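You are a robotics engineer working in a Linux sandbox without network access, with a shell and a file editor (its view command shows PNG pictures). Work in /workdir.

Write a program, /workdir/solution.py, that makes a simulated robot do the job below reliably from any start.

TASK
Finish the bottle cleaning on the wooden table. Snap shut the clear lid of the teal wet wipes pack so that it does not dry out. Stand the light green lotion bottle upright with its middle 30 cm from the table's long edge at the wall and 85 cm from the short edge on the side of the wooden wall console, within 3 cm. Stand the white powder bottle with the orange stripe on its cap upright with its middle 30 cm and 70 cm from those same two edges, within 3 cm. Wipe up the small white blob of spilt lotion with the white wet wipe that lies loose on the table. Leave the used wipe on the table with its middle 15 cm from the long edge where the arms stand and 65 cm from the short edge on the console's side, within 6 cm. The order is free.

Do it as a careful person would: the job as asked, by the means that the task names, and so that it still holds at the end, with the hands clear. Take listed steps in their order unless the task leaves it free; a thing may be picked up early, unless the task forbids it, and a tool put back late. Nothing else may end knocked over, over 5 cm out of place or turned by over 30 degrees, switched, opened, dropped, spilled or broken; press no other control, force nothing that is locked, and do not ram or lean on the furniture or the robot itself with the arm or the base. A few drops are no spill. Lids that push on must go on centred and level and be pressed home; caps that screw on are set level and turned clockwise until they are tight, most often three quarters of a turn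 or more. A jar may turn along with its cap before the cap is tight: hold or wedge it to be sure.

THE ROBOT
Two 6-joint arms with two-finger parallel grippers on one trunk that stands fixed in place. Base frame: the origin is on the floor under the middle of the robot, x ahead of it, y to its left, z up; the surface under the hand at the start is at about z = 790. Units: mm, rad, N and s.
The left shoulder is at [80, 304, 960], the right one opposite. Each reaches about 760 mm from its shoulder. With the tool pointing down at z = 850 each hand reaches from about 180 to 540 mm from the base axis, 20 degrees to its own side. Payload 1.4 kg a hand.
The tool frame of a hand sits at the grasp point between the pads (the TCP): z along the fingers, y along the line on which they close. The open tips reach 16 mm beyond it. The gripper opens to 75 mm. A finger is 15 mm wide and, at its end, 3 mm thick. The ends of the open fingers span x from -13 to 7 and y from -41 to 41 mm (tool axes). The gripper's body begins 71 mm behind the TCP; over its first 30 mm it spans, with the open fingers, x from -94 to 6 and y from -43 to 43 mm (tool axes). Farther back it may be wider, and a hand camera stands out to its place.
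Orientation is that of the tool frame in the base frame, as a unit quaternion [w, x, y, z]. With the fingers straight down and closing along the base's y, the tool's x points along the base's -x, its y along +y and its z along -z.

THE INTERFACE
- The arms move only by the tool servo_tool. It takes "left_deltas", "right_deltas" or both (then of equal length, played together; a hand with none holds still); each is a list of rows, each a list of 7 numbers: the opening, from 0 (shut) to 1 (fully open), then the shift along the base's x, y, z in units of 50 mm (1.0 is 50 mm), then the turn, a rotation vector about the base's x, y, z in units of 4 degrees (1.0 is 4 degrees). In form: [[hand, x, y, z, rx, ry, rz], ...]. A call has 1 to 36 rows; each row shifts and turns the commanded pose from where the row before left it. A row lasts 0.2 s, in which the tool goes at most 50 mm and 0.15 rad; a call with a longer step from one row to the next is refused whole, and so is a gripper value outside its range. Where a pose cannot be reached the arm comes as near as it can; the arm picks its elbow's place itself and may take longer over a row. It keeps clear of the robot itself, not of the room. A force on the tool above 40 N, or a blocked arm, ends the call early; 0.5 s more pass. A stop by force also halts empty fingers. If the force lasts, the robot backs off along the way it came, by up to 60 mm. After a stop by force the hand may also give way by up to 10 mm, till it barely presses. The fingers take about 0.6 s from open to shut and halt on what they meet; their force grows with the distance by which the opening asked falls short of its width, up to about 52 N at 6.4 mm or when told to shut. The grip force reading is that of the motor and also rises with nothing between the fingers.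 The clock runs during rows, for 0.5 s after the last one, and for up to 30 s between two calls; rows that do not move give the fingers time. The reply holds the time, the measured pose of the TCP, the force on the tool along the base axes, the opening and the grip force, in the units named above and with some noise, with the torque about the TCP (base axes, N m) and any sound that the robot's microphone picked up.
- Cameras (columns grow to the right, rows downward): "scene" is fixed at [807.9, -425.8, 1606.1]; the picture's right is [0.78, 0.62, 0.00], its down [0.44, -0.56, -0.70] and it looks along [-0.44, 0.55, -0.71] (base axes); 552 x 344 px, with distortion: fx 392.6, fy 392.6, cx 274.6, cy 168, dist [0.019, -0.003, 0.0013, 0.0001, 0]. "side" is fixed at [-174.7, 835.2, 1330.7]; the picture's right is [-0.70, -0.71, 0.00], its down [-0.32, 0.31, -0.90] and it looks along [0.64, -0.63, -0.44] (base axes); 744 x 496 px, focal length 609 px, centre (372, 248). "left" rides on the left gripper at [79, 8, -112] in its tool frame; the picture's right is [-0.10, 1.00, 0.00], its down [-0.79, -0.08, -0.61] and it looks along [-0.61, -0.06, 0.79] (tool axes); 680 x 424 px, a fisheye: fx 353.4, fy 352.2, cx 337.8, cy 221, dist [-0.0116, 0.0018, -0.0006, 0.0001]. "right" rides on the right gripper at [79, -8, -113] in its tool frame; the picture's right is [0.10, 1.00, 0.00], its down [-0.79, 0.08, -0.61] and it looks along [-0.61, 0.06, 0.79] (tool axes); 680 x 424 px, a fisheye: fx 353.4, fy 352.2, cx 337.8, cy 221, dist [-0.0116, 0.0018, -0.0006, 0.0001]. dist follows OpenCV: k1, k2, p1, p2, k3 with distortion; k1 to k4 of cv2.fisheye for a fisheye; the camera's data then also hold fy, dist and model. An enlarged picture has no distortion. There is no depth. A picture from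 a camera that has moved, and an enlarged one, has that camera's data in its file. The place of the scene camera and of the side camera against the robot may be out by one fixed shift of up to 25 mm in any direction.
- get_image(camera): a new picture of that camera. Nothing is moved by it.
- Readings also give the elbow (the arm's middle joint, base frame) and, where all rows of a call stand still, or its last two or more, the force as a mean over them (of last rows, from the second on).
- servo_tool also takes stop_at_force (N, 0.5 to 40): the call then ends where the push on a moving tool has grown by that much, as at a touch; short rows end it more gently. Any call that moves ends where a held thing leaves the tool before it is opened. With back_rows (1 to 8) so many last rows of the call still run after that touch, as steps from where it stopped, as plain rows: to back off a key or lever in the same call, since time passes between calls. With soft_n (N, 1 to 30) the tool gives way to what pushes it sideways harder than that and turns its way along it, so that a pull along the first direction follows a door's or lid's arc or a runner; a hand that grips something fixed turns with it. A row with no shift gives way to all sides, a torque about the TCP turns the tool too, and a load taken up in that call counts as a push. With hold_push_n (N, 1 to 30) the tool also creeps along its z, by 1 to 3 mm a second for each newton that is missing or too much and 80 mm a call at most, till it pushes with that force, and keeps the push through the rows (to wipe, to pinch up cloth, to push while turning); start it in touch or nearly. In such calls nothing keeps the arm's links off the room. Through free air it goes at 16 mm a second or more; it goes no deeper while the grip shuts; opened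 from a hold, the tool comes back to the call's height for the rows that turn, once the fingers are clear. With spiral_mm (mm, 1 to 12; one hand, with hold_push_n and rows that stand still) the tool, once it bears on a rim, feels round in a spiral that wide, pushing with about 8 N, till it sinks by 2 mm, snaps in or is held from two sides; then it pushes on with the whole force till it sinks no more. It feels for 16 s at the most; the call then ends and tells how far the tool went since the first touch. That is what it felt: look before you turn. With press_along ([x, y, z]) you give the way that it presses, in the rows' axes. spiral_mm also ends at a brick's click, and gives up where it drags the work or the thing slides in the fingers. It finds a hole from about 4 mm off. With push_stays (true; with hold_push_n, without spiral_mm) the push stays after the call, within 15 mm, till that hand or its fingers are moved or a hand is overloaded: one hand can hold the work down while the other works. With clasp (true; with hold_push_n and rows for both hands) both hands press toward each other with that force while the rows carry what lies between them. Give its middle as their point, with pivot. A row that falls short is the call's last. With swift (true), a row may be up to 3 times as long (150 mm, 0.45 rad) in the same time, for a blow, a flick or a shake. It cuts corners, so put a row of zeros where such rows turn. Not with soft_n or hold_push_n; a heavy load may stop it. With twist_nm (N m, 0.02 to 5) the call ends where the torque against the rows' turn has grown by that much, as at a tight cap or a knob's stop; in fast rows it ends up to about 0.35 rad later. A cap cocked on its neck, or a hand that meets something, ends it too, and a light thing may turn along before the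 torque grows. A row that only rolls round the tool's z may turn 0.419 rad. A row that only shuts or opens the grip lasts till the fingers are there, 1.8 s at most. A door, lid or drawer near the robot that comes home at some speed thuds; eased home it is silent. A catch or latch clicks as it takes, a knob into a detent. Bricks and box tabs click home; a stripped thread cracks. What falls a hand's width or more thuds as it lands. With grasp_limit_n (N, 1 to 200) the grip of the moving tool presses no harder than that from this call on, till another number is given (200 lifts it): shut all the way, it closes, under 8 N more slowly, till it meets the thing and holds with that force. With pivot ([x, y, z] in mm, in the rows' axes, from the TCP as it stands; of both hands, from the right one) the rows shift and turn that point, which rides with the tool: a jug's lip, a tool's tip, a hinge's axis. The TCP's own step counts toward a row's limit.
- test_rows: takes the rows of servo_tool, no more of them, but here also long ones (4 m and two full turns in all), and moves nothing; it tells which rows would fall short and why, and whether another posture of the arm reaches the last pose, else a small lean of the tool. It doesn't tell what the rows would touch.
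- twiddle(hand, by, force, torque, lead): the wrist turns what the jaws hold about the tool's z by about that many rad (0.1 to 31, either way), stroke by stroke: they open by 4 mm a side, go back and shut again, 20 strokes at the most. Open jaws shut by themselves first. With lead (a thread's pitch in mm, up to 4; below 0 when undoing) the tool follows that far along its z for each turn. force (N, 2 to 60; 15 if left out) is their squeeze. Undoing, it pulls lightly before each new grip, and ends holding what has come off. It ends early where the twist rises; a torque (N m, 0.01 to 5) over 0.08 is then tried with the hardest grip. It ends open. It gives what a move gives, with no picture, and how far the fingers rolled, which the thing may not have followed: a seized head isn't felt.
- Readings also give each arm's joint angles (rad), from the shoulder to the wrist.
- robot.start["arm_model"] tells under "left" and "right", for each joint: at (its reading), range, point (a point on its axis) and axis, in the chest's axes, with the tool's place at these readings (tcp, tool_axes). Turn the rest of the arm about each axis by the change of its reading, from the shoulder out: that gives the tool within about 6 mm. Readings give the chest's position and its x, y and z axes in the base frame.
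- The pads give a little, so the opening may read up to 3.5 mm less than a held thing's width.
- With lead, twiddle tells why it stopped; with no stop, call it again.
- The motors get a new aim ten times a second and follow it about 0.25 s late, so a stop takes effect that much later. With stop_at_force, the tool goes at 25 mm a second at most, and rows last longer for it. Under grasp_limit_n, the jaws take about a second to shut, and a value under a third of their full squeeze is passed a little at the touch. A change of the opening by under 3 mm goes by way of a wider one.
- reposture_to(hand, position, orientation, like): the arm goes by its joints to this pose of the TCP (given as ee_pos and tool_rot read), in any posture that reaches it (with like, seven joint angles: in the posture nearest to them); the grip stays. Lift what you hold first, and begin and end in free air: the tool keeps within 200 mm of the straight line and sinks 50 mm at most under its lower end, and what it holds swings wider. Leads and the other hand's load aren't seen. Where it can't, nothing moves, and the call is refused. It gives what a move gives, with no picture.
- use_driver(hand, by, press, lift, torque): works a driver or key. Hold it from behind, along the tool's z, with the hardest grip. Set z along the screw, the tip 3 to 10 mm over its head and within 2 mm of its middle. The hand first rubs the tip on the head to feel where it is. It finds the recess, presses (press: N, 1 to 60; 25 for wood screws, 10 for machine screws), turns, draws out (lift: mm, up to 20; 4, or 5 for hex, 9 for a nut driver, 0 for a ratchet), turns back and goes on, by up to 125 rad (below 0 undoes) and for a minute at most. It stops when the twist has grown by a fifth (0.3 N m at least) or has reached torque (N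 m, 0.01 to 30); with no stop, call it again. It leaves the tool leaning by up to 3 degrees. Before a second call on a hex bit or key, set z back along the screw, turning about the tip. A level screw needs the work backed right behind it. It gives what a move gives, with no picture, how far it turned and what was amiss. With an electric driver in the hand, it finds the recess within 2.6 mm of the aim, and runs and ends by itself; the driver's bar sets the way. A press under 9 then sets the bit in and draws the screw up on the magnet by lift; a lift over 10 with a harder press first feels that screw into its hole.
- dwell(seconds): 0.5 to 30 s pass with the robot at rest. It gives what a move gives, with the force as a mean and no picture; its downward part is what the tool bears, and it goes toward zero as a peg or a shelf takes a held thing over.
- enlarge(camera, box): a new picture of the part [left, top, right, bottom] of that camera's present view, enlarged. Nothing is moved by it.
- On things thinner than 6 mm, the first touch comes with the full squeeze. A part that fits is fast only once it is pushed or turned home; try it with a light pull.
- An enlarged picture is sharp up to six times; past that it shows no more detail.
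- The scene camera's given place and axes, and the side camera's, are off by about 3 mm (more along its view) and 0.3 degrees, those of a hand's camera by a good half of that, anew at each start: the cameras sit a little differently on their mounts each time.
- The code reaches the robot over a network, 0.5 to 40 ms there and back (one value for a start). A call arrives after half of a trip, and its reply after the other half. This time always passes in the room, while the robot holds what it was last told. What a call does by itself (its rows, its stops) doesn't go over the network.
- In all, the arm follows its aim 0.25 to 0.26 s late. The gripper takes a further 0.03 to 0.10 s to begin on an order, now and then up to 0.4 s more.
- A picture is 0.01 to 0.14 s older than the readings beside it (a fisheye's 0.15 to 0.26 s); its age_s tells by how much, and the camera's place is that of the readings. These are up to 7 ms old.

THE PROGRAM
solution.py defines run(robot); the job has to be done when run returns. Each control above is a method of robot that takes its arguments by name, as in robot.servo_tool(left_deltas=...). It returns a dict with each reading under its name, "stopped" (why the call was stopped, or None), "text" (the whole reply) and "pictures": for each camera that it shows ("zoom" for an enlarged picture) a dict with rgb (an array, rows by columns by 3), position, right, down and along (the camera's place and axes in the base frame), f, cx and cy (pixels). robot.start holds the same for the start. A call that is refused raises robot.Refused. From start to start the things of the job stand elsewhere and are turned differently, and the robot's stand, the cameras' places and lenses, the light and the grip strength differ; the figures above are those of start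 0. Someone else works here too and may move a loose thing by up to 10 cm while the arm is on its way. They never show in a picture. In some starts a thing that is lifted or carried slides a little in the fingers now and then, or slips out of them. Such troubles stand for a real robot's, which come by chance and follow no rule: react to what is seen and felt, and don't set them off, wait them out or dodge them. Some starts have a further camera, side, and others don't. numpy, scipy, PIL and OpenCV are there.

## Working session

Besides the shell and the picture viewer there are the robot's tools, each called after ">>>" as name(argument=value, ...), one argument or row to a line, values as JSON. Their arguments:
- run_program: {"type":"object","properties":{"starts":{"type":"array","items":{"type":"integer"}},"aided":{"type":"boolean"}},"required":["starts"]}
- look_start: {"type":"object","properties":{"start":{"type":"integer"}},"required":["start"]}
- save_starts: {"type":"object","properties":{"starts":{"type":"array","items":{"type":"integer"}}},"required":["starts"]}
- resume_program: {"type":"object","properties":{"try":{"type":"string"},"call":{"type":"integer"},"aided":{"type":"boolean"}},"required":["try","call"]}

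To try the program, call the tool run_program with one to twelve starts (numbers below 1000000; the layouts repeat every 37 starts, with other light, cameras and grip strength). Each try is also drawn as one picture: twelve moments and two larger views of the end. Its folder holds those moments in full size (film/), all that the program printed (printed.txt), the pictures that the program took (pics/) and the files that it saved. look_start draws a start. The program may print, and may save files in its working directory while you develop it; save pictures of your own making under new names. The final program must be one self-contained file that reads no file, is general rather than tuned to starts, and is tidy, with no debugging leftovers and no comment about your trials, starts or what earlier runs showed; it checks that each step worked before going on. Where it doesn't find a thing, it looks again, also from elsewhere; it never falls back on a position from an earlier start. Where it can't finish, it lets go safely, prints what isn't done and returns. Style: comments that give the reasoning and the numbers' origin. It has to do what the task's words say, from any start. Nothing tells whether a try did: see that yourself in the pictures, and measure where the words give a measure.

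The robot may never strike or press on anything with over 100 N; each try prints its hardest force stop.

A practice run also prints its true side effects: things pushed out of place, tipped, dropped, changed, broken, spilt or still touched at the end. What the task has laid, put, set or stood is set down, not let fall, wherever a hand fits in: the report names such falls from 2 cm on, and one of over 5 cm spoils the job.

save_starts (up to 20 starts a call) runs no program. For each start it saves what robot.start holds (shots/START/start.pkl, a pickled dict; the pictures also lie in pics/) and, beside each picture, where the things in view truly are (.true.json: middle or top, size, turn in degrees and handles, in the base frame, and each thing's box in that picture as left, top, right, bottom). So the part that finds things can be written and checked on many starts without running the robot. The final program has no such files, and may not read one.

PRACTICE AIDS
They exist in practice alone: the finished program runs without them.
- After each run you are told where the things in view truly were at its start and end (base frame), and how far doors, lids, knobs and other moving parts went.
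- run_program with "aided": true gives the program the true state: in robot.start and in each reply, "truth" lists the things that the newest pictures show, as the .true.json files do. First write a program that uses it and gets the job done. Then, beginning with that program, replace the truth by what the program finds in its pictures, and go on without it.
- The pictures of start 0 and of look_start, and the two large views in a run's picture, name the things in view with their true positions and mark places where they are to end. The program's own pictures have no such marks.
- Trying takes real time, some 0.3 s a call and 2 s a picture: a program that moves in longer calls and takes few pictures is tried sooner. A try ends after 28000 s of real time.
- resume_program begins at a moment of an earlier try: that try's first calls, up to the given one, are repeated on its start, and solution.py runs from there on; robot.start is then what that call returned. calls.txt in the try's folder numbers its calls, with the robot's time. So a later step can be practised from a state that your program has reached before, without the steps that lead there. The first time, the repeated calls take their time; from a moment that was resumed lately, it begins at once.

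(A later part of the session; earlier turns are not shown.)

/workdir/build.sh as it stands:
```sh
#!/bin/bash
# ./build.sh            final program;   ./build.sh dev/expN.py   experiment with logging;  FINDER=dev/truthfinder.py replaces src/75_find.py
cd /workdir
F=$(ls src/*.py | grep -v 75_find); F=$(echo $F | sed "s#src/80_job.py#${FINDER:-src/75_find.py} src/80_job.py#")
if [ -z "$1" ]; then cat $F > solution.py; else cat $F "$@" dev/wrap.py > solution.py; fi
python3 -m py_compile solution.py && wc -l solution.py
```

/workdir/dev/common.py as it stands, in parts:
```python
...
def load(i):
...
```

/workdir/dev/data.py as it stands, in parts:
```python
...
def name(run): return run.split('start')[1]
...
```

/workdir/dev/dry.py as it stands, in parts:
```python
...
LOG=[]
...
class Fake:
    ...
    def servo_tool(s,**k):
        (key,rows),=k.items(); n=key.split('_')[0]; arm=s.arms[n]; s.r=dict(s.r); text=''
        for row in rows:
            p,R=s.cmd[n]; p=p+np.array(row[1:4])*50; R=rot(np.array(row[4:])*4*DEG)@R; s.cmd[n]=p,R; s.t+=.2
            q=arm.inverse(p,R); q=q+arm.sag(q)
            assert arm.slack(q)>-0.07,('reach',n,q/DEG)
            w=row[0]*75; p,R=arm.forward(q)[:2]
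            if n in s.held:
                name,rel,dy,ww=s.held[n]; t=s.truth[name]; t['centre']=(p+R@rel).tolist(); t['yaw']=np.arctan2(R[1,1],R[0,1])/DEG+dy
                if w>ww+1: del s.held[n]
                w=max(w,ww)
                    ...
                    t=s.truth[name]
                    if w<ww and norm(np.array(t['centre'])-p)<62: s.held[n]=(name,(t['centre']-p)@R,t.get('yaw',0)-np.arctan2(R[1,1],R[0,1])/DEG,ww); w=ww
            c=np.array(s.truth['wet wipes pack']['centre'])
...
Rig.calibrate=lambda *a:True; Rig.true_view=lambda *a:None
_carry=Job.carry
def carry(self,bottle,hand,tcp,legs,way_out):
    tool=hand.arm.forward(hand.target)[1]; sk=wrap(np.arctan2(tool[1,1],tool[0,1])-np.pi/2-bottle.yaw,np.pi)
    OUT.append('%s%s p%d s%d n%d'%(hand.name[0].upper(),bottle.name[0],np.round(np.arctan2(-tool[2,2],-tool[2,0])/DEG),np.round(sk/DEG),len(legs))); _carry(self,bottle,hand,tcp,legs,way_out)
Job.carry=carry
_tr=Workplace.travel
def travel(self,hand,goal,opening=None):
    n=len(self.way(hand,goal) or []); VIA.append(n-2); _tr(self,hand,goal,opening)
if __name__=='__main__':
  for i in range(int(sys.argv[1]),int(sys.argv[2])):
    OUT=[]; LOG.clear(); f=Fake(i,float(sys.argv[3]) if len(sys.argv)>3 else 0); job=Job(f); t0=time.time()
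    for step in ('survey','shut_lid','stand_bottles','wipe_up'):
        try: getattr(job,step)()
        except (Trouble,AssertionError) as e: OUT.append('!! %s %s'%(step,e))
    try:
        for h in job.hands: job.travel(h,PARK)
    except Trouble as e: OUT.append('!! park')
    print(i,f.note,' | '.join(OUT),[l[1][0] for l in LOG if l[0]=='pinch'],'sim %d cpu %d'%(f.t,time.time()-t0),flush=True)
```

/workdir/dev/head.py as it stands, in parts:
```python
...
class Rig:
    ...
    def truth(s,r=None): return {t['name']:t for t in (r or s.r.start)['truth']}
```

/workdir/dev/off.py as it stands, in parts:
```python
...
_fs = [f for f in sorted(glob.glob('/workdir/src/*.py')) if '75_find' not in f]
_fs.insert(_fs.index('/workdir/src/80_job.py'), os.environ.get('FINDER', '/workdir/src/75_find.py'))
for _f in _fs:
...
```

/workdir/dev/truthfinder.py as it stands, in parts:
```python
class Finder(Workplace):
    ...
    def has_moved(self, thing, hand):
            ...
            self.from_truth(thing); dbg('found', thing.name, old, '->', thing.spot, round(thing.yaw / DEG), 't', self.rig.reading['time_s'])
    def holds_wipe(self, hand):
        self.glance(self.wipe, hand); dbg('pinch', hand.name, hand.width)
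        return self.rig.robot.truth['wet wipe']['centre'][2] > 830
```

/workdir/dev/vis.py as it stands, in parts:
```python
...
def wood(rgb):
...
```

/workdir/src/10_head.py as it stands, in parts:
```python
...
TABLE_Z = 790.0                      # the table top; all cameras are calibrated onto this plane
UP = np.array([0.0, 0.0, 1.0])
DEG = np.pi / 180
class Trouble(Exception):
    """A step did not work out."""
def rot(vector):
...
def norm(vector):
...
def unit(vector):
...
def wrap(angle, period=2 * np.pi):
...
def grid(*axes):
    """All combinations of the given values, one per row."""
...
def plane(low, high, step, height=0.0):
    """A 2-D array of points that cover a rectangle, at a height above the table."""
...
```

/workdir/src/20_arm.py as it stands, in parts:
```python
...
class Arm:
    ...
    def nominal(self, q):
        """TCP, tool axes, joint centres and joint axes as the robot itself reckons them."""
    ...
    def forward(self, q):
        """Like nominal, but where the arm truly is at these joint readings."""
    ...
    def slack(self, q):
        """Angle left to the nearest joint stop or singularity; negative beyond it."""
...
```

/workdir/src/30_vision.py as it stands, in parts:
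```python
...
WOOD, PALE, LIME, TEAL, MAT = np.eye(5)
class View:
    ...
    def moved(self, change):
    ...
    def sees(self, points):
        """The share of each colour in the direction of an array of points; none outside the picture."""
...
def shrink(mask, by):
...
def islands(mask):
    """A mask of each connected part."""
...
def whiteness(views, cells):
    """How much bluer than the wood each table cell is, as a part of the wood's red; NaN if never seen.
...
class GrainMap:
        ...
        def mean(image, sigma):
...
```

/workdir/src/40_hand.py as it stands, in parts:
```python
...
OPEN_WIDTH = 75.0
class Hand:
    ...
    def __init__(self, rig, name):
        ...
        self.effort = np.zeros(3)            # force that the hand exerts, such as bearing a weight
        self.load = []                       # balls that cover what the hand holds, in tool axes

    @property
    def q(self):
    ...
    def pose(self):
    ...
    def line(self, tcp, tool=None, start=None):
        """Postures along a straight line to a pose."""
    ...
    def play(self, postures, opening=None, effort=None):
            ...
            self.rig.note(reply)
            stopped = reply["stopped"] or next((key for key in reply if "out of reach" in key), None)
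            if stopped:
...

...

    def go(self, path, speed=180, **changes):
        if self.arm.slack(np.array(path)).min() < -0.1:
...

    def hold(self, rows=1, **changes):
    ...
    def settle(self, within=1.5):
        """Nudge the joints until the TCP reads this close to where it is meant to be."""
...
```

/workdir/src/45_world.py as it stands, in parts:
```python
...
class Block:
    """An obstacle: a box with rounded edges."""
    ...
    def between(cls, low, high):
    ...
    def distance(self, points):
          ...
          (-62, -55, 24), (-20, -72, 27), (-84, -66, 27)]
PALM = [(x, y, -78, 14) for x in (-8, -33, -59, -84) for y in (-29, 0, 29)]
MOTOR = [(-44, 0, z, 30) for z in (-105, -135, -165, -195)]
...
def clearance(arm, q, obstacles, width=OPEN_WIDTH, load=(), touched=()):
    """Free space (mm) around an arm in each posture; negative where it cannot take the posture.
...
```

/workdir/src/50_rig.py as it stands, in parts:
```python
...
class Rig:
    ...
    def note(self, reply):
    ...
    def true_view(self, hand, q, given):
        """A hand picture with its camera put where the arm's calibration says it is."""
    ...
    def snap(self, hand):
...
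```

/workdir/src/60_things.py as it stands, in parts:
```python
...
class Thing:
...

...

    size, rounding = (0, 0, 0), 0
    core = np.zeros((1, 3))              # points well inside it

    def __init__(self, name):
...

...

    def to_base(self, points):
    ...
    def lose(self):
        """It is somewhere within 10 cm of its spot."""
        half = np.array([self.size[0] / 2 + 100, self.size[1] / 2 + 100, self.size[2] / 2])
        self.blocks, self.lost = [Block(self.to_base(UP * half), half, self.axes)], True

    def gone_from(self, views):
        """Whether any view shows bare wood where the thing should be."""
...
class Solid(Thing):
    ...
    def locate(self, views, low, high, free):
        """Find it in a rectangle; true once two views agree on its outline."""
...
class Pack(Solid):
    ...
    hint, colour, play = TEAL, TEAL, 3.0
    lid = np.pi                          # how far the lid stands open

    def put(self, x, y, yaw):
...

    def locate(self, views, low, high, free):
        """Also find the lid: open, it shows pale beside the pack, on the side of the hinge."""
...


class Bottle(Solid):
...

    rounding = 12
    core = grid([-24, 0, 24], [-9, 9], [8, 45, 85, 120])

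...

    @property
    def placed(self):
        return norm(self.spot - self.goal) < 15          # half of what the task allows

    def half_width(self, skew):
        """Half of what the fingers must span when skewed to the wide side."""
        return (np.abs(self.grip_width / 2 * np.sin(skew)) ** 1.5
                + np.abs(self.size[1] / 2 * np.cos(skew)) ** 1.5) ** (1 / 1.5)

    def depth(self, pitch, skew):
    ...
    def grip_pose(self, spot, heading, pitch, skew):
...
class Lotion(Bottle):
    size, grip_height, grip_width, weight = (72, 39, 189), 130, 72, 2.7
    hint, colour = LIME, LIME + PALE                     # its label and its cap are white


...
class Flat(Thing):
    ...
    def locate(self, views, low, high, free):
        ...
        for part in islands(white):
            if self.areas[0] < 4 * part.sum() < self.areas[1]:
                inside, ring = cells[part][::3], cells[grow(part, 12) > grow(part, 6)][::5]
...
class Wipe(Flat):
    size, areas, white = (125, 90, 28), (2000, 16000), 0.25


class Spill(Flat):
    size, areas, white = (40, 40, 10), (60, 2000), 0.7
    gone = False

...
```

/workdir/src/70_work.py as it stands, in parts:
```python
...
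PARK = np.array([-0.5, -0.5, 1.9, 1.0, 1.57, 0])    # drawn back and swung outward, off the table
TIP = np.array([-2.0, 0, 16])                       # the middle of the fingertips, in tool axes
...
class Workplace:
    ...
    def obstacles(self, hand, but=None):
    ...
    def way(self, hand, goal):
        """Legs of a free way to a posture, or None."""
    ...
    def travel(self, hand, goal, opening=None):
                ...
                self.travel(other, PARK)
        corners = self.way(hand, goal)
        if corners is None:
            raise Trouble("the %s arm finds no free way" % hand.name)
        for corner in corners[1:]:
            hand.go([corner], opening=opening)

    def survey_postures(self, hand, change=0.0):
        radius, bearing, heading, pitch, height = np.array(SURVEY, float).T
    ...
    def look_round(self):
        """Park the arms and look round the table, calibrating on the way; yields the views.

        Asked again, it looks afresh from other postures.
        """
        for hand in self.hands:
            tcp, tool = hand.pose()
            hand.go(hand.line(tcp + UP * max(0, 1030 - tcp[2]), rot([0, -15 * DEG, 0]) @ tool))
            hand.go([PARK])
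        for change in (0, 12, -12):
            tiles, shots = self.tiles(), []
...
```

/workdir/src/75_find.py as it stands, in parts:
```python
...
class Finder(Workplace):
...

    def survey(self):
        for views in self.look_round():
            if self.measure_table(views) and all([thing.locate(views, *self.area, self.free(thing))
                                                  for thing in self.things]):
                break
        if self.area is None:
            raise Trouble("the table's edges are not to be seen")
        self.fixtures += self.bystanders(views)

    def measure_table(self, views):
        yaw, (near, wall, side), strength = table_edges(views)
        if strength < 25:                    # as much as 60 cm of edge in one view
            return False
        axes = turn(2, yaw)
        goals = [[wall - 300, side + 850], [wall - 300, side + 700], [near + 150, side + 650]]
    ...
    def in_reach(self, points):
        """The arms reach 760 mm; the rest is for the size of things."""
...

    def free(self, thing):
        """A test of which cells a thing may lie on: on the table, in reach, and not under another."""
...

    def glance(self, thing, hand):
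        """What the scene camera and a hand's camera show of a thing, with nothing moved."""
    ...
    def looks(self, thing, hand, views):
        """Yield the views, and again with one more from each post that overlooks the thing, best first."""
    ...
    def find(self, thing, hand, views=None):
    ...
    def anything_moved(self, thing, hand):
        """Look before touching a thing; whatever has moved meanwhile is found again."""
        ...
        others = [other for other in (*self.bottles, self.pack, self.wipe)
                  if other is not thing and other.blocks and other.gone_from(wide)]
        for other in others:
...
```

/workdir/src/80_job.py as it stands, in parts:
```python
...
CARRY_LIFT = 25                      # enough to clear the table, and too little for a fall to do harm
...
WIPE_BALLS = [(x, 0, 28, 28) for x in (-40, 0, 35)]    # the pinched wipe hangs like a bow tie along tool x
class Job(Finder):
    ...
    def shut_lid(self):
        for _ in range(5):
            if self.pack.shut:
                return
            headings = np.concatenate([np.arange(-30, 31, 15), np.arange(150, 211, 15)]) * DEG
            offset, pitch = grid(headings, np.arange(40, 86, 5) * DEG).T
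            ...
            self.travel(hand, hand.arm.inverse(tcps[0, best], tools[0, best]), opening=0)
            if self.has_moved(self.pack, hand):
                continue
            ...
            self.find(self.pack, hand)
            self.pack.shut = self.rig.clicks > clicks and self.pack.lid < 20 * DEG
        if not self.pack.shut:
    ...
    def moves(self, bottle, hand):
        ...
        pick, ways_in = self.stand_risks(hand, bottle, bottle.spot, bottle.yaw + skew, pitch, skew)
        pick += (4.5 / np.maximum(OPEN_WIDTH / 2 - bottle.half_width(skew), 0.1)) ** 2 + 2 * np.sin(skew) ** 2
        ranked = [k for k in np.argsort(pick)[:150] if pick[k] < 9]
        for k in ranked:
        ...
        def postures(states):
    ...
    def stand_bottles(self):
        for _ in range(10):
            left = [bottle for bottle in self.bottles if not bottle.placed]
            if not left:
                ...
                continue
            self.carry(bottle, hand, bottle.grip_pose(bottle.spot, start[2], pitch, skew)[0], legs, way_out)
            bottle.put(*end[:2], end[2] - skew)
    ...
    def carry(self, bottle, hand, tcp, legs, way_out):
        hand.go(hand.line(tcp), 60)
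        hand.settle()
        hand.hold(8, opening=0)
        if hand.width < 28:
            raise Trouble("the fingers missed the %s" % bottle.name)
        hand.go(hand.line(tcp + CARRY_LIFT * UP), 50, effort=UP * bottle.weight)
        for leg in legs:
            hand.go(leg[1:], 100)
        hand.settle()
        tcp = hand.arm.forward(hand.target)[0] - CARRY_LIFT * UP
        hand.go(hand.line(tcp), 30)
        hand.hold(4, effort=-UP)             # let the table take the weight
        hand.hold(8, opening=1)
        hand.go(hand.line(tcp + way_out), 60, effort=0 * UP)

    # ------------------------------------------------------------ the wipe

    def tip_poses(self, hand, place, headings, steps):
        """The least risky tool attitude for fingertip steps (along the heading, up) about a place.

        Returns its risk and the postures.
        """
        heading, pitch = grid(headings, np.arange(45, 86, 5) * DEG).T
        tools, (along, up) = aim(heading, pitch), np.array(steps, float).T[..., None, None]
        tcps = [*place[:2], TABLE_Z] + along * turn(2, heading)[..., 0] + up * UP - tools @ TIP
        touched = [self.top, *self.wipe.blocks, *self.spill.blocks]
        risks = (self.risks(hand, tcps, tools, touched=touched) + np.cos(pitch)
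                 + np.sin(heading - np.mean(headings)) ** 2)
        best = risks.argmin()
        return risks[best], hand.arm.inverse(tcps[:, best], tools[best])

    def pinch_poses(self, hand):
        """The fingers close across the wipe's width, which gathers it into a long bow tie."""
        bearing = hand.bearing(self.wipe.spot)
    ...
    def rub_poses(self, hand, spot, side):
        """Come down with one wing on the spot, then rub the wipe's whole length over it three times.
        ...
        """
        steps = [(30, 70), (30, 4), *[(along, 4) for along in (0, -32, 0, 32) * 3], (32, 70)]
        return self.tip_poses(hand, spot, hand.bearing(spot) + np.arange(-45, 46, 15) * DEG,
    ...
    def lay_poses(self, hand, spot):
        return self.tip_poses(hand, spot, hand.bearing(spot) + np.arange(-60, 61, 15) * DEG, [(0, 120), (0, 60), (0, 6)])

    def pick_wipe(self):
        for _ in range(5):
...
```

View /workdir/dev/m0.png

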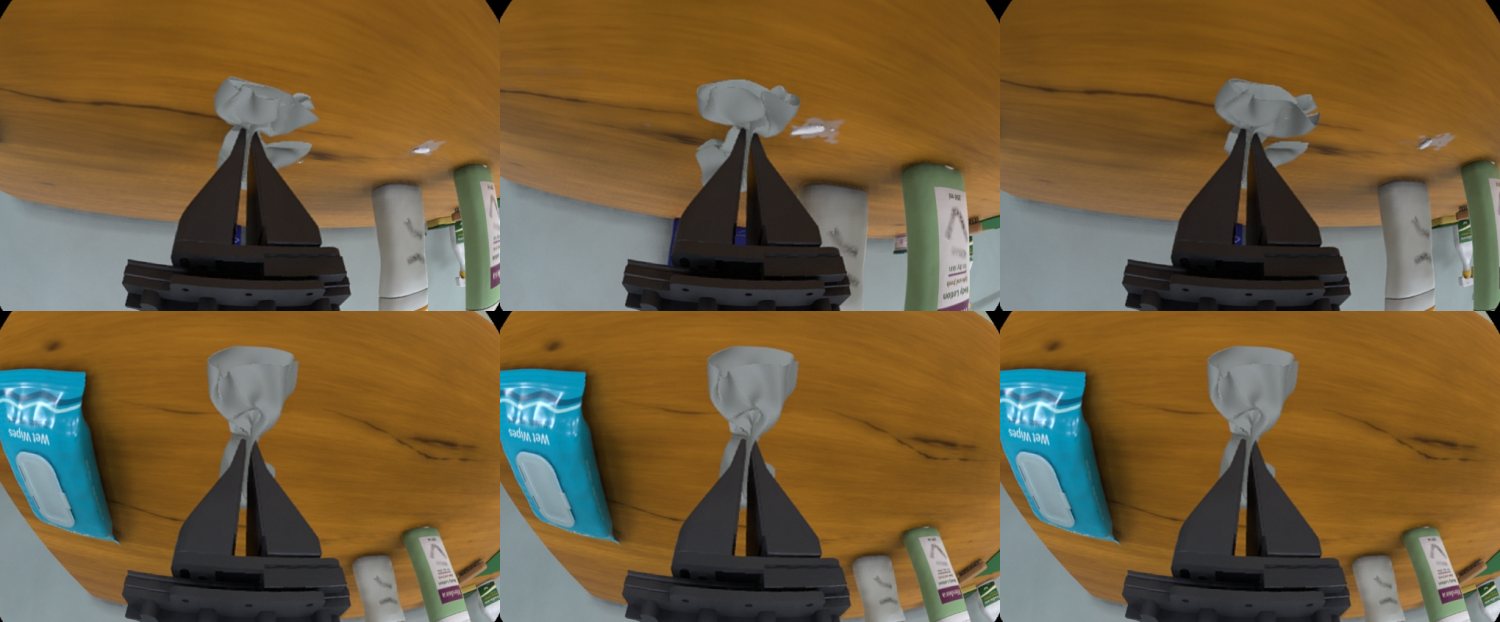

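```bash
cd /workdir && python3 - <<'EOF'
p='src/40_hand.py'; s=open(p).read()
s=s.replace('''        self.load = []                       # balls that cover what the hand holds, in tool axes
''','''        self.load = []                       # balls that cover what the hand holds, in tool axes
        self.in_step = True                  # whether the command is known to be the robot's
''')
a=s.index('            stopped = reply["stopped"] or next('); b=s.index('    def go(self')
s=s[:a]+'''            self.in_step &= not any("out of reach" in key for key in reply)
            miss = norm(self.pose()[0] - self.arm.forward(self.target)[0])
            if reply["stopped"] or (miss > 30 and not self.in_step):
                self.resume()
                raise Trouble("the %s arm stopped (%s)" % (self.name, reply["stopped"] or "out of reach"))

    def resume(self):
        """After a stop the robot goes on from about where the arm stands."""
        self.target, self.command, self.in_step = self.q, self.arm.nominal(self.q)[:2], False
        self.way, self.trim, self.effort = np.zeros(6), np.zeros(6), np.zeros(3)

    def get_in_step(self):
        """Rows are relative, so after a stop name a pose outright; this needs free air."""
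        if not self.in_step:
            self.resume()
            position, orientation, like = (list(self.rig.reading[self.name + key])
                                           for key in ("_ee_pos", "_tool_rot", "_joint angles"))
            self.rig.note(self.rig.robot.reposture_to(hand=self.name, position=position,
                                                      orientation=orientation, like=like))
            self.in_step = True

'''+s[b:]
open(p,'w').write(s)

p='src/70_work.py'; s=open(p).read()
s=s.replace('''        corners = self.way(hand, goal)
        if corners is None:
            raise Trouble("the %s arm finds no free way" % hand.name)
        for corner in corners[1:]:
            hand.go([corner], opening=opening)
''','''        hand.get_in_step()
        corners = self.way(hand, goal)
        if corners is None:
            raise Trouble("the %s arm finds no free way" % hand.name)
        for corner in corners[1:]:
            hand.go([corner], opening=opening)

    def back_out(self, hand):
        """Leave a tight place by the freest straight line between backward and upward."""
        tcp, tool = hand.arm.forward(hand.target)[:2]
        paths = [hand.line(tcp + length * unit(part * UP - (1 - part) * tool[..., 2]))
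                 for length in (110, 80, 50) for part in (0, 0.3, 0.6, 1)]
        rooms = [clearance(hand.arm, path, self.obstacles(hand), hand.width) for path in paths]
        best = np.argmax([room.min() + min(room[-1], 25) for room in rooms])
        hand.go(paths[best], 60, effort=0 * UP)

    def park(self):
        for hand in self.hands:
            if (hand.target != PARK).any():
                self.travel(hand, PARK)
''')
s=s.replace('''        """Park the arms and look round the table, calibrating on the way; yields the views.

        Asked again, it looks afresh from other postures.
        """
        for hand in self.hands:
            tcp, tool = hand.pose()
            hand.go(hand.line(tcp + UP * max(0, 1030 - tcp[2]), rot([0, -15 * DEG, 0]) @ tool))
            hand.go([PARK])
''','''        """Look round the table with the arms parked and from above, calibrating on the way.

        Yields the views; asked again, it looks afresh from other postures.
        """
        self.park()
''')
s=s.replace('''    def survey_postures(self''','''    def rise(self):
        """Nothing is known of the table at first, so the hands go up before they go anywhere."""
        for hand in self.hands:
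            tcp, tool = hand.pose()
            hand.go(hand.line(tcp + UP * max(0, 1030 - tcp[2]), rot([0, -15 * DEG, 0]) @ tool))
            hand.go([PARK])

    def survey_postures(self''')
open(p,'w').write(s)

p='src/75_find.py'; s=open(p).read()
a=s.index('    def survey(self):'); b=s.index('    def measure_table')
s=s[:a]+'''    def survey(self):
        for views in self.look_round():
            if self.measure_table(views):
                sought = [thing for thing in self.things if thing is not self.spill or thing.lost]
                for thing in sought:
                    thing.lose()
                found = [thing.locate(views, *self.area, self.free(thing)) for thing in sought]
                self.fixtures += self.bystanders(views)
                if all(found):
                    return
        if self.area is None:
            raise Trouble("the table's edges are not to be seen")

'''+s[b:]
a=s.index('    def free(self, thing):'); b=s.index('    def glance')
s=s[:a]+'''    def covered(self, cells, but=None):
        blocks = [block for thing in self.things if thing not in (but, self.spill) and not thing.lost
                  for block in thing.blocks]
        return np.any([np.zeros(cells.shape[:-1]), *(block.distance(cells + UP * 10) < 8 for block in blocks)], 0)

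    def free(self, thing):
        """A test of which cells a thing may lie on: on the table, in reach, and not under another."""
        return lambda cells: ((self.top.distance(cells - UP * 20) < -10) & self.in_reach(cells)
                              & ~self.covered(cells, thing))

    def bystanders(self, views):
        """Blocks round all else that stands in reach: there no view sees through to table or mat."""
        cells = plane(*self.area, 10)
        solid, tops = self.top.distance(cells - UP * 50) < -40, cells.copy()
        for height in range(20, 240, 20):
            solid &= sum(view.sees(cells + UP * height) for view in views) @ (WOOD + MAT) < 0.8
            tops[solid, 2] = TABLE_Z + height + 20
        known = self.covered(cells)
        points = np.vstack([np.zeros((0, 3)), *(tops[part] for part in islands(tops[..., 2] > TABLE_Z)
                                                if not known[part].any() and part.sum() > 3)])
        points = points[self.in_reach(points)]
        squares = points[:, :2] // 150
        parts = [points[(squares == square).all(1)] for square in np.unique(squares, axis=0)]
        return [Block.between(part.min(0) - [10, 10, 300], part.max(0) + [10, 10, 0]) for part in parts]

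'''+s[b:]
s=s.replace('''                  if other is not thing and other.blocks and other.gone_from(wide)]''','''                  if other is not thing and not other.lost and other.gone_from(wide)]''')
s+='''

    def inspect_spill(self, hand):
        """Look for what is left of the spill, from more sides if part of the place is hidden."""
        middle = self.spill.origin
        for views in self.looks(self.spill, hand, self.glance(self.spill, hand)):
            if self.spill.inspect(views, middle - 90, middle + 90, self.free(self.spill)):
                return
'''
open(p,'w').write(s)

p='src/60_things.py'; s=open(p).read()
s=s.replace('''        """It is somewhere within 10 cm of its spot."""
        half = np.array([self.size[0] / 2 + 100, self.size[1] / 2 + 100, self.size[2] / 2])
        self.blocks, self.lost = [Block(self.to_base(UP * half), half, self.axes)], True
''','''        """It may be anywhere within 10 cm of its spot."""
        self.lost = True
        if self.spot is not None:
            half = np.array(self.size) / 2 + [100, 100, 0]
            self.blocks = [Block(self.to_base(UP * half), half, self.axes)]

    @property
    def placed(self):
        return not self.lost and norm(self.spot - self.goal) < self.tolerance
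''')
s=s.replace('''    size, rounding = (0, 0, 0), 0
''','''    size, rounding = (0, 0, 0), 0
    tolerance = 0                        # about half of what the task allows; the rest is the cameras'
''')
s=s.replace('''    @property
    def placed(self):
        return norm(self.spot - self.goal) < 15          # half of what the task allows

''','')
s=s.replace('''    rounding = 12
    core = grid''','''    rounding, tolerance = 12, 15
    core = grid''')
s=s.replace('''    lid = np.pi                          # how far the lid stands open
''','''    lid, shut = np.pi, False             # how far the lid stands open, and whether it has caught
''')
s=s.replace('''    size, grip_height, grip_width, weight = (72, 39, 189), 130, 72, 2.7
    hint, colour = LIME, LIME + PALE                     # its label and its cap are white
''','''    size, grip_height, grip_width, weight = (72, 39, 189), 105, 72, 2.7
    hint, colour = LIME, LIME + PALE                     # its label and its cap are white

    def depth(self, pitch, skew):
        """The fingers' upper edge stays 17 mm short of the middle at the flip cap's tab, or it would open it."""
        up, level = 179 - self.grip_height, np.abs(np.cos(pitch))
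        x, z = 17 * np.sin(pitch) - up * level, -17 * level - up * np.sin(pitch)      # that point, in tool axes
        return np.minimum(super().depth(pitch, skew), z - np.interp(x, *FINGER_EDGE))

    def grip_risk(self, pitch, skew):
        """The fingertips must still get close to the middle."""
        short = np.maximum(-self.depth(pitch, skew) - 12, 0)
        return super().grip_risk(pitch, skew) + (short / 20) ** 4 + (np.sin(skew) / 0.45) ** 4
''')
s=s.replace('''    def half_width(self, skew):
        """Half of what the fingers must span when skewed to the wide side."""
        return (np.abs(self.grip_width / 2 * np.sin(skew)) ** 1.5
                + np.abs(self.size[1] / 2 * np.cos(skew)) ** 1.5) ** (1 / 1.5)
''','''    def grip_risk(self, pitch, skew):
        """Fingers skewed to the wide side have less room, and twist the bottle as they close."""
        half_span = (np.abs(self.grip_width / 2 * np.sin(skew)) ** 1.5
                     + np.abs(self.size[1] / 2 * np.cos(skew)) ** 1.5) ** (1 / 1.5)
        return (4.5 / np.maximum(OPEN_WIDTH / 2 - half_span, 0.1)) ** 2 + 2 * np.sin(skew) ** 2
''')
s=s.replace('''    size, areas, white = (125, 90, 28), (2000, 16000), 0.25
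''','''    size, areas, white, tolerance = (125, 90, 28), (2000, 16000), 0.25, 35
''')
a=s.index('    gone = False'); 
s=s[:a]+'''    origin, gone = None, False

    def put(self, x, y, yaw):
        super().put(x, y, yaw)
        if self.origin is None:
            self.origin = self.spot

    def inspect(self, views, low, high, free):
        """Aim at what is left in a rectangle; false if the views cannot tell.

        Even a thin film is 0.12 whiter than the wood.
        """
        cells = plane(low, high, 1)
        white = np.where(free(cells), whiteness(views, cells), 0)
        left = [cells[part] for part in islands(shrink(white > 0.12, 1))]
        self.gone = not left and np.isnan(white).mean() < 0.03       # knots in the wood count as unseen
        self.debug = sorted(len(part) for part in left), np.isnan(white).mean(), white
        if left:
            self.put(*max(left, key=len).mean(0)[:2], 0)
        return self.gone or bool(left)
'''
open(p,'w').write(s)

p='src/45_world.py'; s=open(p).read()
s=s.replace('''PALM = [''','''FINGER_EDGE = (-98, -70, -45, -10), (-55, -47, -25, 16)     # x and z along the plate's slanting edge
PALM = [''')
open(p,'w').write(s)

p='src/80_job.py'; s=open(p).read()
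s=s.replace('self.has_moved(','self.anything_moved(')
s=s.replace('''        pick += (4.5 / np.maximum(OPEN_WIDTH / 2 - bottle.half_width(skew), 0.1)) ** 2 + 2 * np.sin(skew) ** 2
''','''        pick += bottle.grip_risk(pitch, skew)
''')
s=s.replace("self.rig.clicks > clicks and self.pack.lid < 20 * DEG","self.rig.clicks > clicks and not self.pack.lid")
s=s.replace('''            if self.pack.shut:
                return
''','''            if self.pack.shut or self.pack.lost:
                return
''')
s=s.replace("left = [bottle for bottle in self.bottles if not bottle.placed]","left = [bottle for bottle in self.bottles if not bottle.placed and not bottle.lost]")
a=s.index('            self.carry(bottle, hand, bottle.grip_pose'); b=s.index('    # ------------------------------------------------------------ the wipe')
s=s[:a]+'''            hand.go(hand.line(tcp), 60)
            hand.settle()
            hand.hold(8, opening=0)
            try:
                if hand.width > 28:          # the bottles are 38 mm thick or more
                    self.carry(bottle, hand, legs)
            except Trouble:
                way_out = None
            self.set_down(bottle, hand, pitch, skew, way_out)
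            self.find(bottle, hand)

    def carry(self, bottle, hand, legs):
        hand.go(hand.line(hand.arm.forward(hand.target)[0] + CARRY_LIFT * UP), 50, effort=UP * bottle.weight)
        for leg in legs:
            hand.go(leg[1:], 100)
        hand.settle()

    def set_down(self, bottle, hand, pitch, skew, way_out):
        """Lower the bottle where the hand is, let the table take its weight, open and leave."""
        tcp, tool = hand.arm.forward(hand.target)[:2]
        heading = np.arctan2(-tool[0, 1], tool[1, 1])
        grip = bottle.grip_pose([0, 0], heading, pitch, skew)[0]
        tcp[2] = grip[2]
        bottle.put(*(tcp - grip)[:2], heading - skew)
        hand.go(hand.line(tcp), 30)
        hand.hold(4, effort=-UP)
        hand.hold(8, opening=1)
        if way_out is None or hand.arm.slack(hand.line(tcp + way_out)).min() < 0:
            self.back_out(hand)
        else:
            hand.go(hand.line(tcp + way_out), 60, effort=0 * UP)

'''+s[b:]
a=s.index('    def pick_wipe(self):')
s=s[:a]+'''    def holds_wipe(self, hand):
        """A pinched wipe shows pale just before the fingertips."""
        tcp, tool = hand.pose()
        view = self.rig.true_view(hand, hand.q, self.rig.snap(hand))
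        return (view.sees(tcp + grid([12, 18, 24], [-4, 0, 4], [18]) @ tool.T) @ PALE).mean() > 0.4

    def pinch(self):
        """Pinch up the wipe with the hand that is best for all of the wiping; None if it has moved."""
        hand = min(self.hands, key=lambda hand: self.pinch_poses(hand)[0] + self.lay_poses(hand, self.wipe.goal)[0]
                   + self.rub_poses(hand, self.spill.spot, 1)[0])
        danger, path = self.pinch_poses(hand)
        if danger > 9:
            raise Trouble("no hand can get at the wipe")
        self.travel(hand, path[0], opening=50 / OPEN_WIDTH)
        if self.anything_moved(self.wipe, hand):
            return None
        hand.go(path[1:2], 120)
        hand.settle()
        hand.go(path[2:], 40)
        hand.hold(3, effort=-UP * 5)         # the fingertips must bear on the cloth to gather it
        hand.hold(7, opening=0)
        hand.load, self.wipe.blocks, self.wipe.lost = WIPE_BALLS, [], True
        return hand

    def rub(self, hand, side):
        danger, path = self.rub_poses(hand, self.spill.spot, side)
        if danger > 9:
            raise Trouble("the hand cannot get at the spilt lotion")
        self.bring_wipe(hand, path[0])
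        hand.settle()
        hand.go(path[1:2], 50, effort=-UP * 4)
        hand.go(path[2:-1], 40)

    def bring_wipe(self, hand, posture):
        tcp, tool = hand.arm.forward(hand.target)[:2]
        hand.go(hand.line(tcp + UP * max(0, TABLE_Z + 70 - (tcp + tool @ TIP)[2])), 60, effort=0 * UP)
        self.travel(hand, posture)
        if not self.holds_wipe(hand):
            raise Trouble("the wipe is not in the fingers")

    def lay_wipe(self, hand):
        """Lower the fingertips to the table where they are, open and rise."""
        tcp, tool = hand.arm.forward(hand.target)[:2]
        tip = tcp + tool @ TIP
        hand.go(hand.line(tcp + UP * (TABLE_Z + 6 - tip[2])), 60, effort=0 * UP)
        hand.hold(6, opening=0.7)
        hand.load = []
        self.wipe.put(*tip[:2], 0)
        hand.go(hand.line(tcp + UP * (TABLE_Z + 120 - tip[2])), 80)

    def wipe_up(self):
        for _ in range(6):
            if self.wipe.lost or self.spill.lost or (self.spill.gone and self.wipe.placed):
                return
            hand = self.pinch()
            if hand is None:
                continue
            try:
                # After each rub the hand waits over the wipe's place, out of the cameras' way.
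                for side in (1, -1) * 4:
                    if not self.spill.gone:
                        self.rub(hand, side)
                    self.bring_wipe(hand, self.lay_poses(hand, self.wipe.goal)[1][0])
                    self.inspect_spill(hand)
                    if self.spill.gone:
                        break
                self.bring_wipe(hand, self.lay_poses(hand, self.wipe.goal)[1][0])
            except Trouble as trouble:
                print(trouble)
            self.lay_wipe(hand)
            self.find(self.wipe, hand)

    # ------------------------------------------------------------ the whole

    def left_to_do(self):
        parts = {"the lid of the wipes pack is not shut": self.pack.shut,
                 **{"the %s is not in its place" % thing.name: thing.placed for thing in (*self.bottles, self.wipe)},
                 "the spilt lotion is not wiped up": self.spill.gone}
        return [words for words, done in parts.items() if not done]

    def work(self):
        """The bottles go before the wipe, because they may stand where it is to be left."""
        for step in (self.shut_lid, self.stand_bottles, self.wipe_up):
            try:
                step()
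            except Trouble as trouble:
                print(trouble)
                self.get_clear()
        self.park()

    def get_clear(self):
        for hand in self.hands:
            if not self.way(hand, PARK):
                self.back_out(hand)


def run(robot):
    job = Job(robot)
    job.rise()
    for _ in range(3):
        try:
            job.survey()
            job.work()
        except (Trouble, robot.Refused) as trouble:
            print(trouble)
        if not job.left_to_do():
            break
    print("Not done: " + "; ".join(job.left_to_do()) if job.left_to_do() else "Done.")
'''
s=s.replace('''(0, -32, 0, 32) * 3], (32, 70)]''','''(0, -32, 0, 32) * 3], (32, 70)]''').replace("[(0, 120), (0, 60), (0, 6)]","[(0, 70), (0, 120), (0, 6)]")
open(p,'w').write(s)
EOF
cat dev/truthfinder.py; ./build.sh
```

```text
class Finder(Workplace):
    """dev: everything from the aid"""
    def survey(self):
        self.views = self.calibrate()
        T = self.rig.robot.truth; cx, cy, _ = T['wooden table']['top']
        self.bottles = [Bottle('lotion bottle', (74, 39, 189), 130, 73, 2.7), Bottle('powder bottle', (73, 41, 171), 108, 68, 1.5)]
        self.pack, self.wipe, self.spill = Pack('wet wipes pack'), Wipe('wet wipe'), Spill('spill')
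        self.things = [*self.bottles, self.pack, self.wipe, self.spill]
        self.bottles[0].goal, self.bottles[1].goal, self.wipe.goal = np.array([[cx + 100, cy + 100], [cx + 100, cy - 50], [cx - 250, cy - 100]])
        self.top = Block([cx, cy, 690], [400, 750, 100])
        self.fixtures = [Block.between([cx + 400, -2000, 0], [3000, 2000, 3000]), Block([cx + 300, cy - 205, 890], [40, 100, 100]), Block([cx + 100, cy + 320, 810], [50, 40, 20])]
        self.spill.put(cx - 88, cy - 250, 0); self.rubs = 0
        for t in self.things[:4]: self.from_truth(t)
    def from_truth(self, thing):
        t = self.rig.robot.truth[thing.name]
        if thing is self.pack: thing.lid = self.rig.robot.truth['wipes lid']['now'] * DEG
        thing.put(*t['centre'][:2], t.get('yaw', -5) * DEG)
        if t.get('tilt', 0) > 20: raise RuntimeError('fallen ' + thing.name)
    def glance(self, thing, hand):
        self.record(thing, hand, [self.rig.scene_at(np.array([*thing.spot, 850]), 170), self.rig.look(hand)])
    def record(self, thing, hand, views):
        self.rig.robot.shots.append((thing.name, np.array([*thing.spot, thing.yaw]), views, dict(self.rig.robot.truth)))
    def has_moved(self, thing, hand):
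        old = thing.spot; self.glance(thing, hand); self.from_truth(thing)
        if norm(old - thing.spot) > 8: dbg('MOVED', thing.name, old, thing.spot, thing.yaw / DEG); return True
    def find(self, thing, hand):
        old = np.array([*thing.spot, thing.yaw / DEG]); self.glance(thing, hand)
        if thing is self.spill:
            self.rubs += 1; thing.gone = self.rubs >= 2
        else:
            self.from_truth(thing); dbg('found', thing.name, old, '->', thing.spot, round(thing.yaw / DEG), 't', self.rig.reading['time_s'])
    def holds_wipe(self, hand):
        self.glance(self.wipe, hand); dbg('pinch', hand.name, hand.width)
        return self.rig.robot.truth['wet wipe']['centre'][2] > 830
1567 solution.py
```

```bash
cd /workdir && cat dev/common.py | head -30; python3 - <<'EOF'
import json,glob
for i in range(37):
    seen={}
    for f in glob.glob('/workdir/shots/%d/pics/*.true.json'%i):
        d=json.load(open(f)); d=d if isinstance(d,list) else d.get('things',d)
        for t in d: seen[(t['name'],tuple(t.get('centre',t.get('top',[0,0,0]))))]=t
    tb=[k for k in seen if k[0]=='wooden table'][0][1]
    print(i,tb[:2],[(k[0][:3],int(k[1][0]-tb[0]),int(k[1][1]-tb[1]),max(seen[k]['size'])) for k in seen if k[0] in('lotion bottle','powder bottle')])
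EOF
```

```text
import pickle, json, os, numpy as np, cv2
from scipy.spatial.transform import Rotation as Rot
np.set_printoptions(precision=2,suppress=True,linewidth=160)
def load(i):
    s=pickle.load(open(f'/workdir/shots/{i}/start.pkl','rb'))
    T={}
    for c in s['pictures']:
        p=f'/workdir/shots/{i}/pics/000_{c}.true.json'
        if os.path.exists(p):
            for t in json.load(open(p))['things']: T.setdefault(t['name'],t)
    return s,T
def project(p,X):
    X=np.asarray(X,float)
    R=np.array([p['right'],p['down'],p['along']],float)
    c=(X-np.array(p['position']))@R.T
    m=p.get('model')
    if m=='fisheye':
        r=np.hypot(c[...,0],c[...,1]); th=np.arctan2(r,c[...,2]); k=p['dist']
        td=th*(1+k[0]*th**2+k[1]*th**4+k[2]*th**6+k[3]*th**8)
        x=c[...,0]/np.maximum(r,1e-9)*td; y=c[...,1]/np.maximum(r,1e-9)*td
    else:
        x=c[...,0]/c[...,2]; y=c[...,1]/c[...,2]
        if m=='radial':
            k1,k2,p1,p2,k3=p['dist']; r2=x*x+y*y; f=1+k1*r2+k2*r2*r2+k3*r2**3
            x,y=x*f+2*p1*x*y+p2*(r2+2*x*x), y*f+p1*(r2+2*y*y)+2*p2*x*y
    return np.stack([p['f']*x+p['cx'],p.get('fy',p['f'])*y+p['cy']],-1)
def ortho(p,x0,x1,y0,y1,z=790,res=2):
    xs=np.arange(x1,x0,-res); ys=np.arange(y1,y0,-res)
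    X,Y=np.meshgrid(xs,ys,indexing='ij')
    uv=project(p,np.stack([X,Y,np.full_like(X,z)],-1)).astype(np.float32)
0 (600.0, 450.0) [('lot', -319, 77, 174.0), ('pow', -193, 173, 147.0)]
1 (650.0, 150.0) [('lot', -73, -14, 174.0), ('pow', 10, -73, 147.0)]
2 (600.0, 150.0) [('lot', -329, 26, 174.0), ('pow', -118, 98, 147.0)]
3 (650.0, 300.0) [('lot', -359, 206, 174.0), ('pow', -216, 239, 147.0)]
4 (600.0, 200.0) [('lot', -183, -24, 174.0), ('pow', -30, -27, 147.0)]
5 (600.0, 350.0) [('lot', -243, 144, 174.0), ('pow', -162, 123, 147.0)]
6 (650.0, 150.0) [('lot', -218, 45, 174.0), ('pow', -135, 145, 147.0)]
7 (600.0, 150.0) [('lot', -175, 193, 174.0), ('pow', -8, 220, 147.0)]
8 (600.0, 150.0) [('lot', -140, 92, 174.0), ('pow', -20, 73, 147.0)]
9 (600.0, 250.0) [('lot', -243, 103, 174.0), ('pow', -196, -3, 147.0)]
10 (600.0, 250.0) [('lot', -247, 214, 174.0), ('pow', -212, 109, 147.0)]
11 (650.0, 200.0) [('lot', -339, 269, 174.0), ('pow', -216, 111, 147.0)]
12 (600.0, 150.0) [('lot', -236, 89, 174.0), ('pow', -54, 183, 147.0)]
13 (600.0, 150.0) [('lot', -136, 103, 174.0), ('pow', 7, 69, 147.0)]
14 (650.0, 300.0) [('lot', -326, 102, 174.0), ('pow', -210, 160, 147.0)]
15 (600.0, 150.0) [('lot', -270, 116, 174.0), ('pow', -127, 204, 147.0)]
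16 (600.0, 200.0) [('lot', -182, 78, 174.0), ('pow', -53, 6, 147.0)]
17 (600.0, 150.0) [('lot', -217, 258, 174.0), ('pow', -144, 162, 147.0)]
18 (650.0, 300.0) [('lot', -342, 155, 174.0), ('pow', -83, 165, 147.0)]
19 (600.0, 150.0) [('lot', -256, 272, 174.0), ('pow', -138, 210, 147.0)]
20 (600.0, 150.0) [('lot', -226, -77, 174.0), ('pow', -89, 22, 147.0)]
21 (650.0, 300.0) [('lot', -328, 185, 174.0), ('pow', -168, 191, 147.0)]
22 (650.0, 200.0) [('lot', -315, -23, 174.0), ('pow', -91, -54, 147.0)]
23 (600.0, 150.0) [('lot', -306, 23, 174.0), ('pow', -125, -59, 147.0)]
24 (600.0, 250.0) [('lot', -269, 164, 174.0), ('pow', -205, 127, 147.0)]
25 (650.0, 200.0) [('lot', -213, 78, 174.0), ('pow', -33, -62, 147.0)]
26 (650.0, 200.0) [('lot', -221, -113, 174.0), ('pow', -161, -164, 147.0)]
27 (650.0, 100.0) [('lot', -178, -88, 174.0), ('pow', -130, 24, 147.0)]
28 (600.0, 150.0) [('lot', -262, -142, 174.0), ('pow', -40, -107, 147.0)]
29 (600.0, 150.0) [('lot', -290, 15, 174.0), ('pow', -205, 11, 147.0)]
30 (600.0, 200.0) [('lot', -320, -125, 174.0), ('pow', -197, -32, 147.0)]
31 (600.0, 150.0) [('lot', -219, -6, 174.0), ('pow', -110, 49, 147.0)]
32 (600.0, 150.0) [('lot', -208, 253, 174.0), ('pow', -88, 273, 147.0)]
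33 (600.0, 200.0) [('lot', -237, -94, 174.0), ('pow', -149, -47, 147.0)]
34 (600.0, 200.0) [('lot', -215, -41, 174.0), ('pow', -59, -89, 147.0)]
35 (650.0, 200.0) [('lot', -208, 20, 174.0), ('pow', -42, -4, 147.0)]
36 (650.0, 200.0) [('lot', -340, -36, 174.0), ('pow', -134, 82, 147.0)]
```

```bash
cd /workdir && python3 - <<'EOF'
p='src/80_job.py'; s=open(p).read()
a=s.index('    def rub(self, hand, side):'); b=s.index('    # ------------------------------------------------------------ the whole')
s=s[:a]+'''    def bring_wipe(self, hand, posture):
        """Lift the wipe and take it to a posture; false if it is not in the fingers there."""
        tcp, tool = hand.arm.forward(hand.target)[:2]
        self.wipe.spot = (tcp + hand.arm.forward(posture)[0])[:2] / 2      # where to look, should it fall
        hand.go(hand.line(tcp + UP * max(0, TABLE_Z + 70 - (tcp + tool @ TIP)[2])), 60, effort=0 * UP)
        self.travel(hand, posture)
        return self.holds_wipe(hand)

    def rub_spill(self, hand):
        """Rub until the spill is gone, and end over the wipe's place; false if the wipe got lost."""
        rest = self.lay_poses(hand, self.wipe.goal)[1][0]
        for side in (1, -1) * 4:
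            if self.spill.gone:
                break
            danger, path = self.rub_poses(hand, self.spill.spot, side)
            if danger > 9:
                raise Trouble("the hand cannot get at the spilt lotion")
            if not self.bring_wipe(hand, path[0]):
                return False
            hand.settle()
            hand.go(path[1:2], 50, effort=-UP * 4)
            hand.go(path[2:], 40)
            if not self.bring_wipe(hand, rest):          # there it is out of the cameras' way
                return False
            self.inspect_spill(hand)
        return self.bring_wipe(hand, rest)

    def lay_wipe(self, hand):
        """Lower the fingertips to the table where they are, open and rise."""
        tcp, tool = hand.arm.forward(hand.target)[:2]
        tip = tcp + tool @ TIP
        hand.go(hand.line(tcp + UP * (TABLE_Z + 6 - tip[2])), 60, effort=0 * UP)
        hand.hold(6, opening=0.7)
        hand.go(hand.line(tcp + UP * (TABLE_Z + 120 - tip[2])), 80)
        self.wipe.spot = tip[:2]

    def wipe_up(self):
        for _ in range(6):
            if self.wipe.lost or self.spill.lost or (self.spill.gone and self.wipe.placed):
                return
            hand = self.pinch()
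            if hand is None:
                continue
            try:
                held = self.rub_spill(hand)
            except Trouble as trouble:
                print(trouble)
                held = self.holds_wipe(hand)
            if held:
                self.lay_wipe(hand)
            else:
                hand.hold(4, opening=0.7)
            hand.load = []
            self.find(self.wipe, hand)

'''+s[b:]
s=s.replace('''(0, -32, 0, 32) * 3], (32, 70)]''','''(0, -32, 0, 32) * 3]]''')
open(p,'w').write(s)
p='src/60_things.py'; s=open(p).read()
s=s.replace('''            if self.areas[0] < 4 * part.sum() < self.areas[1]:''','''            if self.areas[0] < 4 * part.sum() < self.areas[1] and part.sum() == part[1:-1, 1:-1].sum():''')
open(p,'w').write(s)
EOF
cat > dev/truthfinder.py <<'EOF'
exec(open('/workdir/src/75_find.py').read())
NAMES={'lotion bottle':'lotion bottle','powder bottle':'powder bottle','wipes pack':'wet wipes pack','wet wipe':'wet wipe'}
class Finder(Finder):
    """dev: everything from the aid"""
    def survey(self):
        self.park()
        T = self.rig.robot.truth; cx, cy, _ = T['wooden table']['top']
        self.bottles[0].goal, self.bottles[1].goal, self.wipe.goal = np.array([[cx + 100, cy + 100], [cx + 100, cy - 50], [cx - 250, cy - 100]])
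        self.top = Block([cx, cy, 690], [400, 750, 100])
        self.fixtures = [Block.between([cx + 400, -2000, 0], [3000, 2000, 3000]), Block([cx + 195, cy - 150, 890], [50, 100, 140]), Block([cx + 100, cy + 320, 810], [50, 40, 20])]
        self.spill.put(cx - 80, cy - 250, 0); self.rubs = 0
        for t in self.things[:4]: self.from_truth(t)
    def from_truth(self, thing):
        t = self.rig.robot.truth[NAMES[thing.name]]
        if thing is self.pack: thing.lid = self.rig.robot.truth['wipes lid']['now'] * DEG
        thing.put(*t['centre'][:2], t.get('yaw', -5) * DEG)
    def anything_moved(self, thing, hand): return False
    def find(self, thing, hand): self.from_truth(thing)
    def inspect_spill(self, hand): self.rubs += 1; self.spill.gone = self.rubs >= 2
EOF
python3 - <<'EOF'
p='/workdir/dev/dry.py'; s=open(p).read()
a=s.index('_carry=Job.carry')
s=s[:a]+'''_carry=Job.carry
def carry(self,bottle,hand,legs):
    tool=hand.arm.forward(hand.target)[1]; sk=wrap(np.arctan2(tool[1,1],tool[0,1])-np.pi/2-bottle.yaw,np.pi)
    OUT.append('%s%s p%d s%d n%d'%(hand.name[0].upper(),bottle.name[0],np.round(np.arctan2(-tool[2,2],-tool[2,0])/DEG),np.round(sk/DEG),len(legs))); _carry(self,bottle,hand,legs)
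Job.carry=carry
def hw(self,hand):
    if hand.name not in OUT: OUT.append(hand.name)
    return True
Job.holds_wipe=hw
def print_(*a): OUT.append('!! '+' '.join(map(str,a)))
def one(i,shift):
    global OUT,print
    OUT=[]; LOG.clear(); f=Fake(i,shift); t0=time.time(); keep=print; print=print_
    try:
        job=Job(f); job.rise(); job.survey(); job.work(); OUT+=job.left_to_do()
    except (Trouble,AssertionError) as e: OUT.append('!! %s'%e)
    print=keep
    print(i,f.note,' | '.join(OUT),'sim %d cpu %d'%(f.t,time.time()-t0),flush=True); return job
import builtins; print=builtins.print
if __name__=='__main__':
  for i in range(int(sys.argv[1]),int(sys.argv[2])): one(i,float(sys.argv[3]) if len(sys.argv)>3 else 0)
'''
s=s.replace("norm(np.array(t['centre'])-p)<62","norm(np.array(t['centre'])-p)<70")
open(p,'w').write(s)
EOF
export OMP_NUM_THREADS=1 OPENBLAS_NUM_THREADS=1; (python3 dev/dry.py 0 19 > dev/dry1.txt 2>&1 &) ; python3 dev/dry.py 19 37 > dev/dry2.txt 2>&1; sleep 20; cat dev/dry1.txt dev/dry2.txt
```

```text
0  Ll p30 s0 n2 | Lp p35 s0 n1 | left sim 189 cpu 23
1  Ll p30 s10 n1 | Lp p20 s20 n1 | !! the hand cannot get at the spilt lotion | left | !! the hand cannot get at the spilt lotion | !! the hand cannot get at the spilt lotion | !! the hand cannot get at the spilt lotion | !! the hand cannot get at the spilt lotion | !! the hand cannot get at the spilt lotion | the wet wipe is not in its place | the spilt lotion is not wiped up sim 170 cpu 16
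2  Ll p30 s10 n2 | Lp p30 s20 n1 | left sim 221 cpu 27
3  Ll p30 s0 n2 | Lp p25 s0 n1 | left sim 194 cpu 21
4  Ll p30 s10 n2 | Lp p25 s10 n1 | left sim 190 cpu 29
5  Ll p30 s-20 n2 | Lp p35 s0 n1 | left sim 196 cpu 23
6  Ll p25 s20 n2 | Lp p20 s20 n1 | !! the hand cannot get at the spilt lotion | left | !! the hand cannot get at the spilt lotion | !! the hand cannot get at the spilt lotion | !! the hand cannot get at the spilt lotion | !! the hand cannot get at the spilt lotion | !! the hand cannot get at the spilt lotion | the wet wipe is not in its place | the spilt lotion is not wiped up sim 183 cpu 16
7  Lp p30 s-20 n1 | Ll p30 s-20 n1 | right sim 196 cpu 22
8  Lp p30 s20 n2 | Ll p30 s20 n1 | right sim 202 cpu 25
9  Lp p40 s-30 n1 | Ll p30 s-20 n1 | left sim 196 cpu 26
10  Lp p35 s-20 n1 | Ll p30 s-10 n1 | left sim 197 cpu 21
11  Ll p25 s-10 n2 | Lp p25 s-20 n1 | left sim 206 cpu 22
12  Lp p30 s-20 n1 | Ll p30 s20 n1 | right sim 197 cpu 24
13  Lp p30 s20 n1 | Ll p30 s20 n1 | right sim 200 cpu 19
14  Ll p25 s-10 n2 | Lp p25 s-10 n1 | left sim 196 cpu 24
15  Lp p35 s-20 n1 | Ll p25 s20 n1 | right sim 202 cpu 25
16  Lp p25 s10 n1 | Ll p25 s20 n1 | right sim 205 cpu 22
17  Lp p35 s-20 n1 | Ll p30 s-10 n1 | right sim 200 cpu 23
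18  Lp p25 s-10 n1 | Ll p30 s-10 n1 | left sim 194 cpu 20
19  Ll p30 s-10 n2 | Lp p30 s-20 n1 | left sim 220 cpu 26
20  Ll p30 s0 n2 | Lp p30 s10 n1 | left sim 217 cpu 31
21  Ll p30 s0 n2 | Lp p25 s0 n1 | left sim 195 cpu 19
22  Lp p25 s10 n1 | Ll p30 s10 n1 | right sim 198 cpu 24
23  Lp p30 s0 n1 | Ll p30 s10 n1 | right sim 195 cpu 23
24  Ll p35 s-30 n2 | Lp p40 s-10 n1 | left sim 201 cpu 21
25  Lp p25 s20 n1 | Ll p25 s20 n1 | right sim 201 cpu 23
26  Ll p30 s10 n2 | Lp p25 s0 n1 | left sim 198 cpu 23
27  Lp p15 s10 n1 | Ll p30 s0 n1 | right sim 193 cpu 21
28  Ll p30 s0 n2 | Lp p25 s0 n1 | left sim 218 cpu 31
29  Ll p30 s10 n2 | Lp p30 s10 n1 | left sim 221 cpu 29
30  Ll p30 s0 n2 | Lp p35 s10 n1 | left sim 197 cpu 29
31  Ll p30 s10 n2 | Lp p30 s10 n1 | left sim 220 cpu 29
32  Ll p30 s-10 n2 | Lp p30 s-10 n2 | left sim 219 cpu 27
33  Lp p30 s10 n1 | Ll p30 s0 n1 | right sim 193 cpu 20
34  Ll p30 s10 n1 | Lp p35 s10 n1 | left sim 187 cpu 22
35  Ll p25 s10 n2 | Lp p25 s20 n1 | left sim 196 cpu 27
36  Ll p25 s0 n2 | Lp p25 s20 n1 | left sim 205 cpu 22
```

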